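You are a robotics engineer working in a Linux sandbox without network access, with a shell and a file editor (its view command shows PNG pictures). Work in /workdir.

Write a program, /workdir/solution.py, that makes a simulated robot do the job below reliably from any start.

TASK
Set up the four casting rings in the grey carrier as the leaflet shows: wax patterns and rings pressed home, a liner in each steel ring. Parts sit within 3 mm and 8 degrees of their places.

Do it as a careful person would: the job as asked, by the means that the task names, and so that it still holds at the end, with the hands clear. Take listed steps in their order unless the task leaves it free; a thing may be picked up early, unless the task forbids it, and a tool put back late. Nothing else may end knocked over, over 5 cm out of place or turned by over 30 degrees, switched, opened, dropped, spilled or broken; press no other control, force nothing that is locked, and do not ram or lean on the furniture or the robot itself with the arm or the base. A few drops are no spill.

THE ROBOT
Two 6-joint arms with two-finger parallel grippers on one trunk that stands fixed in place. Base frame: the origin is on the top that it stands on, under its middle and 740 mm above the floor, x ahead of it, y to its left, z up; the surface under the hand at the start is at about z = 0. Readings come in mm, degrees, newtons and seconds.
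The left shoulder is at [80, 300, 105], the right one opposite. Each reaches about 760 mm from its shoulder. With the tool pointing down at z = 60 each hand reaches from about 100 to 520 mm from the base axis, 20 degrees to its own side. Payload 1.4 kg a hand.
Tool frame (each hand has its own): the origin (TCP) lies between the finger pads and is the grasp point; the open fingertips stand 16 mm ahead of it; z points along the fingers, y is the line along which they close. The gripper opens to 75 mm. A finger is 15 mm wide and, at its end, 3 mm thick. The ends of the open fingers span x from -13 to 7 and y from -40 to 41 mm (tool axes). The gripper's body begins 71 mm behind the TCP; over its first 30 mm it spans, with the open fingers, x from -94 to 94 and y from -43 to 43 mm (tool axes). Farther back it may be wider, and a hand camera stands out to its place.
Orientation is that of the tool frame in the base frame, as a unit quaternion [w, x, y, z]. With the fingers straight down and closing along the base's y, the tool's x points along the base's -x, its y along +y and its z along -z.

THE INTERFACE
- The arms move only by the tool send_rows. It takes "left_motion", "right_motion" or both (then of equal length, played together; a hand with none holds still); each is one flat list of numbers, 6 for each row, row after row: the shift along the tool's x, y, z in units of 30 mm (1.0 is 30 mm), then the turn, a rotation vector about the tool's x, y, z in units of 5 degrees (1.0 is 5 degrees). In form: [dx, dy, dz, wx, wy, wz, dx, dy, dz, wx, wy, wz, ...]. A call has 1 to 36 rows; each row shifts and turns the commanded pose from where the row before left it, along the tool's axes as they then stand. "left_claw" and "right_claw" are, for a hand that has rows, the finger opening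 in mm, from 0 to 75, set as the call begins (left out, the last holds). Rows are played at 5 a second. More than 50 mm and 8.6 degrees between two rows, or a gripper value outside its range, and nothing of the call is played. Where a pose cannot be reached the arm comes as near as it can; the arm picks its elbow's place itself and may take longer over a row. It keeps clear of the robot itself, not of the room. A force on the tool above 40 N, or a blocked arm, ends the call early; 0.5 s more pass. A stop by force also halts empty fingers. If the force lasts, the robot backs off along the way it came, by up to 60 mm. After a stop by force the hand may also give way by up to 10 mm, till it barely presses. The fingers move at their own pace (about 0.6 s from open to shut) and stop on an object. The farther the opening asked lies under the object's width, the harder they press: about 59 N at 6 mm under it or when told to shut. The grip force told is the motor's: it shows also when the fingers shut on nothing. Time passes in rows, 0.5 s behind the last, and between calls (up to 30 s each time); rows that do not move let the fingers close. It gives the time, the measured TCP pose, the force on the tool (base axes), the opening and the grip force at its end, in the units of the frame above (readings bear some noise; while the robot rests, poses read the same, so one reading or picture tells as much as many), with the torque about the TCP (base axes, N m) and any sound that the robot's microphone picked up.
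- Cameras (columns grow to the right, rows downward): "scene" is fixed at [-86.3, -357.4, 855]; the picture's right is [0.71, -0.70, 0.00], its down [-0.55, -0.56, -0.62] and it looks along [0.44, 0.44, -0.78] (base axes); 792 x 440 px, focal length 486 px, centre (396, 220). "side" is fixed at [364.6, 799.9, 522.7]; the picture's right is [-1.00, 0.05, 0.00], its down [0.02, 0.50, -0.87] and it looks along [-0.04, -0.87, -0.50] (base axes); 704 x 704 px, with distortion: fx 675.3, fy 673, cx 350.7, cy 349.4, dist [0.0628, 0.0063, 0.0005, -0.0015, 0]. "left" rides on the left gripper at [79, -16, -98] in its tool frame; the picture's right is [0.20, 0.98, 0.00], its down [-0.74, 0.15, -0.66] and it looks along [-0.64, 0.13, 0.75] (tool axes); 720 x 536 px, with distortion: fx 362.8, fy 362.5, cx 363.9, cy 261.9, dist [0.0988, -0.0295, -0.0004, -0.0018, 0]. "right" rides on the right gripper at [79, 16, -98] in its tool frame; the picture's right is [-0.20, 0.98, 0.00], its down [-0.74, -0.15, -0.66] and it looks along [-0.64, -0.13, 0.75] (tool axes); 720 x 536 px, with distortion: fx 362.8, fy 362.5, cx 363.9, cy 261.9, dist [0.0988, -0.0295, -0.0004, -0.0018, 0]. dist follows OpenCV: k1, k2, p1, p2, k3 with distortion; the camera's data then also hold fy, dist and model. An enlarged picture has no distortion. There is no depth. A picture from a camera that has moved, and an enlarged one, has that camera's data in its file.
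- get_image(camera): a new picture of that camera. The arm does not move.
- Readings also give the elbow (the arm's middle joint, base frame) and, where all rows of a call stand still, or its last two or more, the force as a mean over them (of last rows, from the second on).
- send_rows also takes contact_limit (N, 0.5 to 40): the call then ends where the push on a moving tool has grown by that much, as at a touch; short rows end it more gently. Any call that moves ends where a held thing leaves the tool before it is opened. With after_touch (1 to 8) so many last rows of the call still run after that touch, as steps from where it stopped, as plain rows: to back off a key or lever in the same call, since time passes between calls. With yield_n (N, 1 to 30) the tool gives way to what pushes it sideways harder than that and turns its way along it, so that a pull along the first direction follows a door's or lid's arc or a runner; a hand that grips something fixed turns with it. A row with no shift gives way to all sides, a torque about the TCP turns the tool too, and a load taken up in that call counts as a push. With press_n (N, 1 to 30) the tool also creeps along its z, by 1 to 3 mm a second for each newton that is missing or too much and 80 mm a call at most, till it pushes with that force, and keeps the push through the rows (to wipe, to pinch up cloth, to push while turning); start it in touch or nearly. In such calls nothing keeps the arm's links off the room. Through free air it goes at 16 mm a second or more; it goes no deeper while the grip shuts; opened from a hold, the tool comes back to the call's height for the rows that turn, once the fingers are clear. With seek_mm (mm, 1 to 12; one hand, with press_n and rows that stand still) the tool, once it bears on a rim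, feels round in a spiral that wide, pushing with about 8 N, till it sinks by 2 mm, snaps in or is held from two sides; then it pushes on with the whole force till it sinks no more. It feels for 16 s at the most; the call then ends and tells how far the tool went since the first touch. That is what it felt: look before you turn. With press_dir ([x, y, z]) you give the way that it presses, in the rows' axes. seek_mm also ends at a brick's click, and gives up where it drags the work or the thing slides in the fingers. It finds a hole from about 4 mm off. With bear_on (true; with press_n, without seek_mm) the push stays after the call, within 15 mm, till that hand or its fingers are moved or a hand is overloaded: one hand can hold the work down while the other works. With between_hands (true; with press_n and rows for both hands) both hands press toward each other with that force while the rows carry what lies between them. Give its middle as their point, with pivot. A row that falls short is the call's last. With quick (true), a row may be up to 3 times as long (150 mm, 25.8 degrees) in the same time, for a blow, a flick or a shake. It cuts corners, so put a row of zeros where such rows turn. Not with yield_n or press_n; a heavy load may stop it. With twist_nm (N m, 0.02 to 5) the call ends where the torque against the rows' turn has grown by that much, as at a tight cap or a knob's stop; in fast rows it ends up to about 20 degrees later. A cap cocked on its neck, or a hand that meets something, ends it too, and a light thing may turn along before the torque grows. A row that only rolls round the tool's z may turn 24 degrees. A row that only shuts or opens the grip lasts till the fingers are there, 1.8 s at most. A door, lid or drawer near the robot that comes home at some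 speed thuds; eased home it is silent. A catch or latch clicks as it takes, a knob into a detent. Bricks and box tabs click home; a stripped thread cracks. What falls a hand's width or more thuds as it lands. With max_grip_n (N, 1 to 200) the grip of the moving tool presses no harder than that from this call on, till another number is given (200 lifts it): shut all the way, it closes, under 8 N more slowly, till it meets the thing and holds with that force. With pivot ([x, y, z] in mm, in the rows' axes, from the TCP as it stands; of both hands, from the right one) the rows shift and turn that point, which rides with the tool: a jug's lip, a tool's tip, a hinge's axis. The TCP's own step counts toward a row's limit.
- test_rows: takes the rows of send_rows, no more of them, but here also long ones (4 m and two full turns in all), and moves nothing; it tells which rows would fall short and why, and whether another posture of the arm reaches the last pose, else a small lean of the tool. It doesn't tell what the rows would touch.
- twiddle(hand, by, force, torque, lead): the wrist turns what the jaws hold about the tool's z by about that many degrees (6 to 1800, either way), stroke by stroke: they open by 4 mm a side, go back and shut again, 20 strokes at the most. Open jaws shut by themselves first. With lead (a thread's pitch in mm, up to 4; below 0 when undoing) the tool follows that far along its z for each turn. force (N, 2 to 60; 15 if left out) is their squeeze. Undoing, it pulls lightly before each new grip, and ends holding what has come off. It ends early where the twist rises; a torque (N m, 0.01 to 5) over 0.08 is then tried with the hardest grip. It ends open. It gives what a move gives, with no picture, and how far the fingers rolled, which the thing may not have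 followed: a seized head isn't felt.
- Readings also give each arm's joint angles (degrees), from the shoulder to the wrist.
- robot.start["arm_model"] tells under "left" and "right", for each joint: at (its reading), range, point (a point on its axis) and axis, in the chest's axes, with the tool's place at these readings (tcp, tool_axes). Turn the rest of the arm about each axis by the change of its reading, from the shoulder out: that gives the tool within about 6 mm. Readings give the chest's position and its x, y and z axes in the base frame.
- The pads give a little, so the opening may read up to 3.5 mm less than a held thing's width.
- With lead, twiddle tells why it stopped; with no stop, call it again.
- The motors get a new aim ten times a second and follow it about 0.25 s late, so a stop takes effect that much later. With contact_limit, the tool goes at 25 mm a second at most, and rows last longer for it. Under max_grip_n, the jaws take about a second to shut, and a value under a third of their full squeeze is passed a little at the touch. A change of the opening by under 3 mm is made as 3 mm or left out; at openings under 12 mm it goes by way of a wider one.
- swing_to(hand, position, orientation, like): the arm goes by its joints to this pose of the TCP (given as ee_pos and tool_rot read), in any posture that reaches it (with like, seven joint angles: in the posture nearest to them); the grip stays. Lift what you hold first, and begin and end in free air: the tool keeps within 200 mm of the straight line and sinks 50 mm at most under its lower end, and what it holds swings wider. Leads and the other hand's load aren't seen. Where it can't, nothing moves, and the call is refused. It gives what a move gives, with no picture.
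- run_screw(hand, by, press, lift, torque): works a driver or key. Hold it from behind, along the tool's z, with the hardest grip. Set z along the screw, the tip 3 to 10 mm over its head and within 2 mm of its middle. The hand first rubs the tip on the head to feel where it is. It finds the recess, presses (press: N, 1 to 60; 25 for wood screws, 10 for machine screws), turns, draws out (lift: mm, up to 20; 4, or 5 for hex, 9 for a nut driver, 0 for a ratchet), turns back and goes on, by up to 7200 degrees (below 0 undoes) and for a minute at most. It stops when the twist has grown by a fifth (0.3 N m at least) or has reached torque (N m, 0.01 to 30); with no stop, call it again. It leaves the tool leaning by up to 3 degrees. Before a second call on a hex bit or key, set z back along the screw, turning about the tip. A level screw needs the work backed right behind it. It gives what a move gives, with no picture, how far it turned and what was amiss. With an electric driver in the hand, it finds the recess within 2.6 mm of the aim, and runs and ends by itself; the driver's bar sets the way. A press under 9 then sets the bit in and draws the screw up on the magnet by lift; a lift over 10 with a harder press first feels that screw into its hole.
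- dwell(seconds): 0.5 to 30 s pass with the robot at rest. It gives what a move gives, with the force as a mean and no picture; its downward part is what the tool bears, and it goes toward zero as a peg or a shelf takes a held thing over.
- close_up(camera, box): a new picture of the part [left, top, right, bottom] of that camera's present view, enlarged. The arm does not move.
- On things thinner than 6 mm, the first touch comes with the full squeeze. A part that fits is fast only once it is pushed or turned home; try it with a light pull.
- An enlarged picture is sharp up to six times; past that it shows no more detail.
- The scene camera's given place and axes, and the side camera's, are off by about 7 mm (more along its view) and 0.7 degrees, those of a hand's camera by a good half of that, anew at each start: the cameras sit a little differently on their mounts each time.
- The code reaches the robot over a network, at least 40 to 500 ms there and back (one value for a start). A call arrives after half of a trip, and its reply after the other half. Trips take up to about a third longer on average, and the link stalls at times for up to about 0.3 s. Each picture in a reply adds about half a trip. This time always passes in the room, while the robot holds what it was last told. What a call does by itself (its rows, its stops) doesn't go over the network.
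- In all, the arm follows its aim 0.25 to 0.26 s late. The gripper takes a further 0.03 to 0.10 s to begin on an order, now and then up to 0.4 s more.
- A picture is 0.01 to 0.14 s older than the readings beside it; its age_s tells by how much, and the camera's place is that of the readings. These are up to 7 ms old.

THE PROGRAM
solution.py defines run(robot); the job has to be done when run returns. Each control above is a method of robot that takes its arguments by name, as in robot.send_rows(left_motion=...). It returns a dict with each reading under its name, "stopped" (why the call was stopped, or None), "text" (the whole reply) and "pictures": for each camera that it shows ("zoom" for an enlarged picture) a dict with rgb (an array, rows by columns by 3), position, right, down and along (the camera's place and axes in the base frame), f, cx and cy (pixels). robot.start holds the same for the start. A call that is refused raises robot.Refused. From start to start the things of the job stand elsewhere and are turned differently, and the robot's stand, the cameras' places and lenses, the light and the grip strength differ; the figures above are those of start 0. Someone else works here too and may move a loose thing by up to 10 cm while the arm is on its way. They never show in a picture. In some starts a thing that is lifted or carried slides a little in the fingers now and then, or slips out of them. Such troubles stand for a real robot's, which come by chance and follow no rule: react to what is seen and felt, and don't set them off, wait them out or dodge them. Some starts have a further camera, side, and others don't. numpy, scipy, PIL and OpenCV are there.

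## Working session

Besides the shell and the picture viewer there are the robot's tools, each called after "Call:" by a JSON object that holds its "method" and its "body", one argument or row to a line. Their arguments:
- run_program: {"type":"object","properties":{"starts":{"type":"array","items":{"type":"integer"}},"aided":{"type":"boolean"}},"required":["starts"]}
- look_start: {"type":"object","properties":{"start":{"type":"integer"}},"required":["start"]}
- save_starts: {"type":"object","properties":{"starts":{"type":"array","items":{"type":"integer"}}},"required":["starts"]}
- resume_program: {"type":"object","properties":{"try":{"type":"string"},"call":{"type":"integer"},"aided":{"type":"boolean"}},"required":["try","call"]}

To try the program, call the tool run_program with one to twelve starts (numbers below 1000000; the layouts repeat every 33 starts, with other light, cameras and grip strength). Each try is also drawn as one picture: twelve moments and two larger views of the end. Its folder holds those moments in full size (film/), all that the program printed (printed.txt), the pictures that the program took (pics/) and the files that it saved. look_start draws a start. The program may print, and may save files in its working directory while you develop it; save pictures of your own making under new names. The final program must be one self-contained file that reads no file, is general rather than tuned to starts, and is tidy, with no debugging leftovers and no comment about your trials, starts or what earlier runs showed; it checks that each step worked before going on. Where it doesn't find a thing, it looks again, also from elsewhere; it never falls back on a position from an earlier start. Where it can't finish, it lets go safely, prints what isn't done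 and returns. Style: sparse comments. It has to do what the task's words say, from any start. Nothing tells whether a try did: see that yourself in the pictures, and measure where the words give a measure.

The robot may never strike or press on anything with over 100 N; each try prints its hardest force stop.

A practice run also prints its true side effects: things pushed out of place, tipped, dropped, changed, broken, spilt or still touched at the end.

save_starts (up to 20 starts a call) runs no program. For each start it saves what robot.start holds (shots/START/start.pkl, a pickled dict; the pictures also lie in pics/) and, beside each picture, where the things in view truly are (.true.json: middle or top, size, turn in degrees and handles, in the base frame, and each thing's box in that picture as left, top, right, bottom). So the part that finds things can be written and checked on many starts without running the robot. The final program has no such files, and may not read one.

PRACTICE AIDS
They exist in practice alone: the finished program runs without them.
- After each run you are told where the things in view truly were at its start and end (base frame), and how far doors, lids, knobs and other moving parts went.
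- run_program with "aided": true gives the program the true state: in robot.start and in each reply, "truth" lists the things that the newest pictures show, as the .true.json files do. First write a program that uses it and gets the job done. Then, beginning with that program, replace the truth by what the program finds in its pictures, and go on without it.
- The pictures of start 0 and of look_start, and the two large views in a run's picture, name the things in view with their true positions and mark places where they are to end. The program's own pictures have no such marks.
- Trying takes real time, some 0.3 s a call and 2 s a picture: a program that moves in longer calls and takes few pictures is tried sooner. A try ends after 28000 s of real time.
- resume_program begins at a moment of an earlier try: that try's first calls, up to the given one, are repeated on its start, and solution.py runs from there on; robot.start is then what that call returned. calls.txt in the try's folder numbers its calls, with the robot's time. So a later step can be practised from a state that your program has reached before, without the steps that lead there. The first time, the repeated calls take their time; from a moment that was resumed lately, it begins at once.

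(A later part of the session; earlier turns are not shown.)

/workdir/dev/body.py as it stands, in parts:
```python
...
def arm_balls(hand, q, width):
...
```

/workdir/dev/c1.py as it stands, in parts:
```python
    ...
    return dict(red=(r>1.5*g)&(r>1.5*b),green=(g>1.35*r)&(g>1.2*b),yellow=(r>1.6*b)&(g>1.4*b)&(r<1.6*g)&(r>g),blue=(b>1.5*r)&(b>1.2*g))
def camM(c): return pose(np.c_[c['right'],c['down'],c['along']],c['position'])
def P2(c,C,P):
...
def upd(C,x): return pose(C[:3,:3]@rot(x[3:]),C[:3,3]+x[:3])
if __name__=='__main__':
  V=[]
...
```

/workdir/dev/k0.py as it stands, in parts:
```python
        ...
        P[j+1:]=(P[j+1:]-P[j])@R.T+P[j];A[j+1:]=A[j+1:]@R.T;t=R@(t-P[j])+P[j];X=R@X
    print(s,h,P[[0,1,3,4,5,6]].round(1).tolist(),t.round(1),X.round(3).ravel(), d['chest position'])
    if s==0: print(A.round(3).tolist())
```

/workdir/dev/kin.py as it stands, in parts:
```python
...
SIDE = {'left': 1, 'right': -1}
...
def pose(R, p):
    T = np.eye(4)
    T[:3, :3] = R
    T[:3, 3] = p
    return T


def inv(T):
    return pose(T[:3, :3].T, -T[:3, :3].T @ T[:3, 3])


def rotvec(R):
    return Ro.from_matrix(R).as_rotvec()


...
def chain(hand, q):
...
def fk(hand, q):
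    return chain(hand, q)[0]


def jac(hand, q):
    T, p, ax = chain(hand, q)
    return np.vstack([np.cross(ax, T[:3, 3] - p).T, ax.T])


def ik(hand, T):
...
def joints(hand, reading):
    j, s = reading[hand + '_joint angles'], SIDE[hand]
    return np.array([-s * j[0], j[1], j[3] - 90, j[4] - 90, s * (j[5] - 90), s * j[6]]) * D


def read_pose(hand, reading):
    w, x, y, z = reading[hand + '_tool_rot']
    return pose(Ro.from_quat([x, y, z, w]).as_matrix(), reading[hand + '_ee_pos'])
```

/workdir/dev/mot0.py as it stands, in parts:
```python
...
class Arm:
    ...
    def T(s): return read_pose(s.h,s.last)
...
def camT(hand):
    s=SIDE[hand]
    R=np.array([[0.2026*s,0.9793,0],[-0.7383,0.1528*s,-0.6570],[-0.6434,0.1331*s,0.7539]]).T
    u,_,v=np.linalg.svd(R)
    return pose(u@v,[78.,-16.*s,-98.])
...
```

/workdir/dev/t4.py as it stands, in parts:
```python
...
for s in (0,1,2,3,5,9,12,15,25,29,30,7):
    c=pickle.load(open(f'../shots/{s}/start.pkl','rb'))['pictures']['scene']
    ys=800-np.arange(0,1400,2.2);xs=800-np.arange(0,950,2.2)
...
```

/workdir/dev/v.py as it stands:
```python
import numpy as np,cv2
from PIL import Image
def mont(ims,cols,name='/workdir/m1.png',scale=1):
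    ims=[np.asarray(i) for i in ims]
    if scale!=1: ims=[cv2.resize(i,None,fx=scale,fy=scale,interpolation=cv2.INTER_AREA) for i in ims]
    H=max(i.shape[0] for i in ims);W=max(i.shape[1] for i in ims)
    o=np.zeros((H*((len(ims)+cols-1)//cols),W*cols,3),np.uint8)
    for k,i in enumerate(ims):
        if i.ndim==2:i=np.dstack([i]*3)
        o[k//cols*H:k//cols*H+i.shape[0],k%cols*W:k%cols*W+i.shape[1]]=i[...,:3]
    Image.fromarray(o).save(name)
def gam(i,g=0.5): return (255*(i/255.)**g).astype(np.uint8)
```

```bash
cd /workdir/dev; cat > t5.py <<'E'
exec(open('kin.py').read());import pickle,re,collections
np.set_printoptions(precision=2,suppress=True,linewidth=170)
L,TT=pickle.load(open(f'../runs/013_start5/out.pkl','rb'))
for t,c,q,r in L[-13:]:
    J=jac('left',q);J[:3]/=1000;w=np.r_[r['left_mean force'],r['left_torque']]
    print(t,np.array(r['left_ee_pos']),'e',(c-q)/D,'F',w[:3],'tau',J.T@w,)
c=collections.Counter(re.sub(r'[-\d.]+','#',t)[:160] for Q,t in TT)
for k,v in c.most_common(8):print(v,repr(k))
print([t for Q,t in TT if 'body' in t][0])
E
python3 t5.py
```

```text
('down',) [247.5 296.4  21.7] e [ 0.14  1.13  0.72 -1.36  0.88 -0.76] F [-0.24 -0.97  2.78] tau [-0.1  -0.36 -0.22  0.38 -0.22  0.12]
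('down',) [246.7 296.2  20.4] e [ 0.18  1.69  0.7  -1.37  0.89 -0.8 ] F [-1.1  -1.69  7.49] tau [-0.28 -1.4  -0.89  0.65 -0.27  0.12]
('down',) [246.7 296.2  20.6] e [ 0.18  2.38  0.98 -1.67  0.89 -0.79] F [-2.44 -1.15 11.45] tau [-0.14 -2.05 -1.07  1.2  -0.2   0.14]
('press', 2) [246.4 295.4  20.4] e [ 0.13  0.28  0.1  -0.93  0.16 -0.01] F [-0.78 -0.02  3.78] tau [ 0.   -0.74 -0.43  0.32 -0.06  0.  ]
('press', 5) [247.1 295.8  20.3] e [ 0.02  0.59  0.46 -2.32  0.21 -0.02] F [-1.4  -0.39  3.64] tau [-0.1  -0.5  -0.02  0.62 -0.08 -0.  ]
('press', 10) [247.4 295.8  20.2] e [ 0.02  1.23  0.92 -4.69  0.3  -0.04] F [-0.47 -0.49  7.54] tau [-0.08 -1.24 -0.89  0.73 -0.09  0.04]
('press', 15) [247.6 295.9  20.1] e [-0.03  1.78  1.44 -7.15  0.39 -0.12] F [-0.41 -1.04 12.33] tau [-0.22 -2.13 -1.65  1.05 -0.14  0.04]
('press', 20) [248.  295.8  19.8] e [-0.01  2.37  1.9  -9.47  0.48 -0.16] F [ 0.21 -0.63 17.67] tau [-0.14 -3.15 -2.67  1.29 -0.09  0.03]
('press', 25) [248.2 295.7  19.9] e [  0.11   2.94   2.45 -11.98   0.47  -0.19] F [-2.09  0.21 22.35] tau [ 0.01 -3.89 -2.66  2.07 -0.05 -0.03]
('press', 30) [248.4 295.6  19.6] e [  0.13   3.46   2.95 -14.38   0.56  -0.23] F [-2.2   0.29 27.05] tau [ 0.07 -4.71 -3.3   2.46 -0.08  0.02]
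('press', 20) [248.  295.9  19.8] e [-0.03  2.37  1.9  -9.47  0.48 -0.14] F [-0.42 -0.57 20.3 ] tau [-0.12 -3.77 -3.05  1.42 -0.11  0.03]
('press', 10) [247.5 295.8  20. ] e [-0.01  1.19  0.91 -4.65  0.3  -0.13] F [-0.69 -0.35 10.89] tau [-0.09 -2.03 -1.52  0.83 -0.09 -0.  ]
('press', 0) [246.  295.6  20.7] e [-0.04  0.04 -0.07 -0.08  0.23 -0.06] F [-0.34 -0.7   1.71] tau [-0.13 -0.43 -0.29  0.06 -0.09  0.03]
57 'every row is in reach'
24 "left hand would fall short: row #, #, #, # (row #: the arm would meet the robot's body; short by # mm and # degrees; no clear posture reaches the last pose from"
23 "left hand would fall short: row #, #, # (row #: the arm would meet the robot's body; short by # mm and # degrees; no clear posture reaches the last pose from he"
19 "left hand would fall short: row #, # (row #: the arm would meet the robot's body; short by # mm and # degrees; no clear posture reaches the last pose from here)"
19 "left hand would fall short: row #, #, #, #, # (row #: the arm would meet the robot's body; short by # mm and # degrees; no clear posture reaches the last pose f"
15 "left hand would fall short: row #, #, #, #, #, # (row #: the arm would meet the robot's body; short by # mm and # degrees; no clear posture reaches the last pos"
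12 "left hand would fall short: row # (row #: the arm would meet the robot's body; short by # mm and # degrees; no clear posture reaches the last pose from here; it"
11 "left hand would fall short: row #, # (row #: the arm would meet the robot's body; short by # mm and # degrees; no clear posture reaches the last pose from here;"
left hand would fall short: row 6, 7, 8, 9, 10, 11, 12, 13, 14, 15, 16, 17, 18, 19, 20, 21, 22, 23, 24, 25, 26, 27, 28, 29, 30, 31, 32 (row 6: the arm would meet the robot's body; short by 80.0 mm and 4.0 degrees; another posture of the arm reaches the last pose)
```

```bash
cd /workdir/dev; cat > t5.py <<'E'
exec(open('kin.py').read());exec(open('body.py').read());import pickle,re,collections
np.set_printoptions(precision=0,suppress=True,linewidth=190)
L,TT=pickle.load(open(f'../runs/013_start5/out.pkl','rb'))
def seg(P,a,b):
    t=np.clip((P-a)@(b-a)/((b-a)@(b-a)),0,1);return np.linalg.norm(P-a-t[:,None]*(b-a),axis=1)
def feats(q):
    T,p,ax=chain('left',q);B=arm_balls('left',q,0)[:-8]
    d0=seg(B[:,:3],np.array([60,300,0.]),np.array([60,300,105.]))-B[:,3]
    d1=seg(B[:,:3],p[1],p[2])-B[:,3]
    d2=(seg(B[:,:3],p[2],p[3])-B[:,3])[:-4]
    d3=np.hypot(B[:,0]+.28*B[:,2],B[:,1])-B[:,3]
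    return [d0.min(),d1.min(),d2.min(),d3.min(),d0.argmin(),d1.argmin()]
bad=[];good=[]
for Q,t in TT:
    m=re.search(r'\(row (\d+): ([^;]*);',t)
    n=int(m.group(1))-1 if m else len(Q)
    if m and 'body' in m.group(2): bad.append(feats(Q[n])+[n,*(Q[n]/D)])
    elif m: print(t[:200])
    good+=[feats(q) for q in Q[:n]]
bad=np.array(bad);good=np.array(good)
k=np.minimum(bad[:,0],bad[:,1]);print(len(bad),np.percentile(k,[0,10,25,50,75,90,95,100]))
print(np.percentile(np.minimum(good[:,0],good[:,1]),[0,1,5,10,25]))
print(bad[np.argsort(-k)][:40:2]);print(bad[np.argsort(-k)][40::12])
E
python3 t5.py
```

```text
187 [ 19.  29.  37.  40.  45. 181. 210. 210.]
[ 26.  41.  54.  66. 101.]
[[ 294.  210.   33.   -4.   63.   79.    5.  -94.   14.    2.  -16.   -3.   67.]
 [ 281.  210.   34.   13.   75.   79.    5.  -93.   10.    5.  -22.   23.   54.]
 [ 304.  210.   33.    2.   63.   79.    6. -107.   18.   -5.   -4.   21.  100.]
 [ 292.  210.   35.   23.   63.   79.    7. -103.   15.    5.  -14.   38.   99.]
 [ 279.  210.   34.   -1.   75.   79.    5. -106.   12.    6.  -24.   14.   49.]
 [ 289.  210.   33.   -4.   63.   79.    6.  -91.   16.   12.  -30.    8.   62.]
 [ 286.  210.   33.   26.   61.   79.    6.  -92.   16.   16.  -31.   -2.  -83.]
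 [ 237.  206.   33.  -14.   75.   75.    7. -107.    9.   17.  -41.    8.   29.]
 [ 211.  191.   34.   11.   75.   75.    5. -104.   -5.   28.  -54.   20.   20.]
 [ 290.  181.   34.   -5.   75.   75.    6. -113.   27.   -4.  -12.   17.  -48.]
 [ 275.  175.   33.   -8.   75.   75.    5. -113.   24.   -3.  -14.   12.  -44.]
 [ 186.  165.   33.   -8.   75.   75.    6. -104.   -7.   29.  -55.   -4.   -5.]
 [ 158.  130.   33.   37.   75.   75.   14.  -90.    4.   27.  -36.   -2.  -27.]
 [  88.   71.   35.  397.   60.   60.   25.   88.  -15.   59.  -25.  -34.   58.]
 [  77.   60.   33.  366.   63.   63.   29.  117.  -35.   51.  -17.    3.   62.]
 [  78.   58.   33.  217.   63.   63.   31.  -38.  -19.   53.  -23.   -5.   24.]
 [  72.   52.   34.  382.   55.   55.   27.   69.  -33.   60.  -24.   15.  -78.]
 [  96.   50.   33.  381.   75.   75.   29.   49.   -2.   45.  -18.   12.  -24.]
 [  60.   48.   35.  225.   75.   75.   28.  -38.  -60.   57.  -19.   39.   57.]
 [  54.   47.   35.  279.   75.   71.   27.  132.  -50.   69.  -36.  -33.  -61.]]
[[ 53.  46.  33. 252.  75.  75.  27.  -2. -40.  57. -33.   7.  24.]
 [ 60.  44.  34. 372.  63.  63.  30. 100. -28.  57. -17. -14.  51.]
 [ 59.  43.  33. 286.  63.  63.  32.  36. -34.  52. -11.  -6.  43.]
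 [ 52.  41.  33. 362.  75.  75.  25. 119. -39.  56. -37.   7.  18.]
 [ 61.  41.  33. 340.  75.  75.  26.   5. -42.  45. -24. -11. -28.]
 [ 57.  39.  33. 310.  75.  75.  20.   0. -39.  52. -46.  -1.  -1.]
 [ 55.  39.  33. 163.  63.  63.  31. -38. -44.  55. -13.  10.  80.]
 [ 57.  38.  34. 220.  63.  63.  29. -14. -52.  63. -28.  20.  47.]
 [ 57.  37.  33. 256.  63.  63.  33.  20. -27.  59. -24.  -3.  21.]
 [ 56.  35.  33. 209.  75.  75.  30. -57. -32.  52. -23.   1.  14.]
 [ 81.  30.  33. 305.   0.  75.  31. -21. -17.  47. -15.   6. -20.]
 [ 85.  28.  33. 294.  75.  75.  30.   8. -36.  41. -12.  -0.  -3.]
 [ 82.  23.  33. 269.   0.  75.  31. -36. -29.  42. -10.   0.  -9.]]
```

```bash
cd /workdir/dev; cat ../runs/011_start0/pics/033_zoom.json; echo; cat ../runs/011_start0/pics/032_left.json; echo; cat > t5.py <<'E'
exec(open("c1.py").read().split("if __name__")[0])
np.set_printoptions(precision=4,suppress=True,linewidth=190)
for s in (0,1,2,3,7):
    d=pickle.load(open(f'../shots/{s}/start.pkl','rb'))
    for h in SIDE:
        c=d['pictures'][h];X=inv(read_pose(h,d))@camM(c);E=inv(camT(h))@X
        print(s,h,X[:3,3],rotvec(E[:3,:3])/D,c['rgb'].shape,c['f'],c['cx'],c['cy'],c['dist'][:2])
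print(repr(c['position']),repr(c['right']),d['left_joint angles'],d['left_tool_rot'],d['chest position'])
E
python3 t5.py; cat ../runs/013_start5/calls.txt | head -5 | cut -c1-200
```

```text
{"position": [113.3, 326.3, 144.4], "right": [0.9627, 0.2578, -0.0824], "down": [0.1818, -0.3905, 0.9024], "along": [0.2005, -0.8837, -0.4229], "f": 1533.8, "cx": -753.0, "cy": 349.5, "age_s": 0.046}
{"position": [113.3, 326.3, 144.4], "right": [0.9627, 0.2578, -0.0824], "down": [0.1818, -0.3905, 0.9024], "along": [0.2005, -0.8837, -0.4229], "f": 362.8, "cx": 363.9, "cy": 261.9, "fy": 362.5, "dist": [0.0988, -0.0295, -0.0004, -0.0018, 0], "model": "radial", "age_s": 0.022}
0 left [ 77.9084 -15.3722 -97.5062] [-0.0218 -0.0668  0.0124] (536, 720, 3) 362.8 363.9 261.9 [ 0.0988 -0.0295]
0 right [ 77.7749  15.8428 -98.3008] [-0.0771  0.0195  0.0081] (536, 720, 3) 362.8 363.9 261.9 [ 0.0988 -0.0295]
1 left [ 79.0998 -15.6817 -97.6463] [ 0.0378 -0.0481 -0.0273] (536, 720, 3) 362.8 363.9 261.9 [ 0.0988 -0.0295]
1 right [ 78.2222  16.8532 -98.4093] [0.0637 0.0192 0.0271] (536, 720, 3) 362.8 363.9 261.9 [ 0.0988 -0.0295]
2 left [ 78.1859 -16.6003 -97.6507] [-0.0047  0.1135  0.078 ] (536, 720, 3) 362.8 363.9 261.9 [ 0.0988 -0.0295]
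2 right [ 78.3534  15.5623 -98.1486] [-0.03    0.0593  0.076 ] (536, 720, 3) 362.8 363.9 261.9 [ 0.0988 -0.0295]
3 left [ 78.4277 -16.7252 -97.6488] [ 0.1489 -0.0655 -0.0307] (536, 720, 3) 362.8 363.9 261.9 [ 0.0988 -0.0295]
3 right [ 78.8434  15.9813 -98.1646] [ 0.155  -0.1444 -0.0909] (536, 720, 3) 362.8 363.9 261.9 [ 0.0988 -0.0295]
7 left [ 79.1617 -16.1639 -97.4761] [0.0147 0.0994 0.0392] (536, 720, 3) 362.8 363.9 261.9 [ 0.0988 -0.0295]
7 right [ 78.5584  17.2503 -97.8582] [-0.0451  0.0105  0.0442] (536, 720, 3) 362.8 363.9 261.9 [ 0.0988 -0.0295]
array([ 322.9, -276.4,  220.8]) array([0.207 , 0.9782, 0.0194]) [0.6, 24.8, 0.0, 75.2, 79.8, 89.0, 1.2] [0.001, -0.005, 1.0, -0.009] [-0.2, -0.1, 104.9]
1 1.3 s swing_to
2 3.1 s send_rows
3 4.7 s send_rows
4 6.0 s send_rows
5 7.4 s send_rows
```

```bash
cd /workdir/dev; cat > t5.py <<'E'
exec(open("c1.py").read().split("if __name__")[0])
np.set_printoptions(precision=3,suppress=True,linewidth=190)
for s in (0,2,4):
  t,o=pickle.load(open(f'../runs/008_start{s}/out.pkl','rb'))
  for h in SIDE:
    S=[a for a in o if a[0]==h]
    if not S:continue
    X=np.array([inv(fk(h,joints(h,r)))@camM(c) for _,G,r,c in S]);X2=np.array([inv(read_pose(h,r))@camM(c) for _,G,r,c in S])
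    M=pose(Ro.from_matrix(X2[:,:3,:3]).mean().as_matrix(),X2[:,:3,3].mean(0))
    print(s,h,X[:,:3,3].mean(0),X[:,:3,3].std(0),X2[:,:3,3].mean(0),X2[:,:3,3].std(0),Ro.from_matrix(M[:3,:3]).as_euler('ZXZ',degrees=True))
    dq=np.array([ik(h,camM(c)@inv(M))-joints(h,r) for _,G,r,c in S])/D;dq2=np.array([ik(h,read_pose(h,r))-joints(h,r) for _,G,r,c in S])/D
    print('   ',dq.mean(0),dq.std(0),dq2.std(0))
E
python3 t5.py
```

```text
0 left [ 78.834 -15.888 -97.452] [0.59  0.641 0.235] [ 78.876 -15.885 -97.486] [0.562 0.658 0.222] [-101.683   41.02  -179.982]
    [ 0.108 -0.052  0.055 -0.013  0.03  -0.105] [0.055 0.081 0.122 0.052 0.037 0.044] [0.039 0.061 0.085 0.077 0.049 0.057]
0 right [ 78.455  16.108 -98.289] [0.775 0.689 0.359] [ 78.518  16.021 -98.267] [0.782 0.636 0.279] [-78.305  41.056 179.985]
    [-0.135  0.043 -0.047 -0.055 -0.024  0.107] [0.04  0.085 0.104 0.079 0.036 0.049] [0.041 0.039 0.064 0.063 0.046 0.061]
2 left [ 78.468 -16.314 -97.555] [0.369 0.592 0.195] [ 78.46  -16.358 -97.571] [0.325 0.546 0.214] [-101.732   41.059 -179.963]
    [-0.045  0.11  -0.102 -0.06   0.083  0.058] [0.105 0.066 0.061 0.074 0.036 0.108] [0.049 0.064 0.056 0.056 0.05  0.071]
4 left [ 79.016 -16.329 -97.599] [0.66  0.656 0.22 ] [ 78.992 -16.281 -97.573] [0.703 0.649 0.254] [-101.693   41.063 -179.979]
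    [ 0.041 -0.152  0.178 -0.003 -0.009 -0.032] [0.145 0.048 0.073 0.086 0.051 0.147] [0.042 0.048 0.045 0.061 0.053 0.063]
4 right [ 78.317  16.036 -97.952] [0.718 0.729 0.234] [ 78.278  16.051 -97.933] [0.665 0.712 0.17 ] [-78.265  41.072 179.986]
    [-0.019  0.241 -0.42   0.177 -0.034  0.003] [0.059 0.065 0.141 0.057 0.035 0.055] [0.029 0.073 0.115 0.106 0.034 0.083]
```

```bash
cd /workdir/dev; cat > t5.py <<'E'
exec(open("c1.py").read().split("if __name__")[0])
np.set_printoptions(precision=3,suppress=True,linewidth=190)
for s in (0,2,4):
  t,o=pickle.load(open(f'../runs/008_start{s}/out.pkl','rb'))
  for h in SIDE:
    S=[a for a in o if a[0]==h]
    if not S:continue
    M=pose(Ro.from_euler('ZXZ',[-90-11.7*SIDE[h],41.06,180],degrees=True).as_matrix(),[78.7,-16.1*SIDE[h],-97.8])
    for nm,f in (('read',lambda r:read_pose(h,r)),('joint',lambda r:fk(h,joints(h,r)))):
        T=np.array([f(r) for _,G,r,c in S]);C=np.array([camM(c) for _,G,r,c in S])
        A=np.vstack([np.c_[t[:3,:3],np.eye(3)] for t in T]);b=(C[:,:3,3]-T[:,:3,3]).ravel()
        x=np.linalg.lstsq(A,b)[0];print(s,h,nm,x,(A@x-b).reshape(-1,3).std(0),np.std([rotvec((inv(t@M)@c)[:3,:3])/D for t,c in zip(T,C)],0))
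    d=np.array([read_pose(h,r)[:3,3]-fk(h,joints(h,r))[:3,3] for _,G,r,c in S]);print('   read-joint',d.mean(0),d.std(0))
E
python3 t5.py
```

```text
0 left read [ 78.583 -16.235 -98.043   0.702   0.632  -0.569] [0.156 0.22  0.168] [0.059 0.055 0.041]
0 left joint [ 78.53  -16.239 -98.002   0.698   0.658  -0.566] [0.164 0.155 0.2  ] [0.058 0.035 0.054]
   read-joint [0.005 0.021 0.003] [0.2   0.21  0.202]
0 right read [ 78.642  16.232 -97.98    0.972  -0.387   0.216] [0.215 0.128 0.183] [0.036 0.069 0.044]
0 right joint [ 78.598  16.325 -97.879   1.033  -0.385   0.348] [0.204 0.1   0.225] [0.055 0.067 0.071]
   read-joint [0.072 0.052 0.056] [0.239 0.094 0.252]
2 left read [ 78.584 -16.347 -97.847   0.642   0.006  -0.204] [0.155 0.186 0.17 ] [0.058 0.065 0.066]
2 left joint [ 78.605 -16.301 -97.908   0.706   0.004  -0.278] [0.19  0.174 0.159] [0.079 0.076 0.059]
   read-joint [ 0.044  0.036 -0.036] [0.165 0.219 0.185]
4 left read [ 78.602 -16.295 -98.067  -0.397   0.837  -0.666] [0.168 0.154 0.153] [0.056 0.042 0.052]
4 left joint [ 78.638 -16.311 -97.909  -0.47    0.788  -0.48 ] [0.154 0.177 0.159] [0.04  0.043 0.049]
   read-joint [-0.086 -0.048 -0.012] [0.19  0.189 0.196]
4 right read [ 78.629  16.315 -97.904   0.597   0.786   0.328] [0.18  0.186 0.152] [0.03  0.045 0.059]
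4 right joint [ 78.669  16.339 -98.026   0.691   0.821   0.235] [0.189 0.169 0.226] [0.041 0.044 0.036]
   read-joint [ 0.118 -0.061 -0.042] [0.161 0.24  0.241]
```

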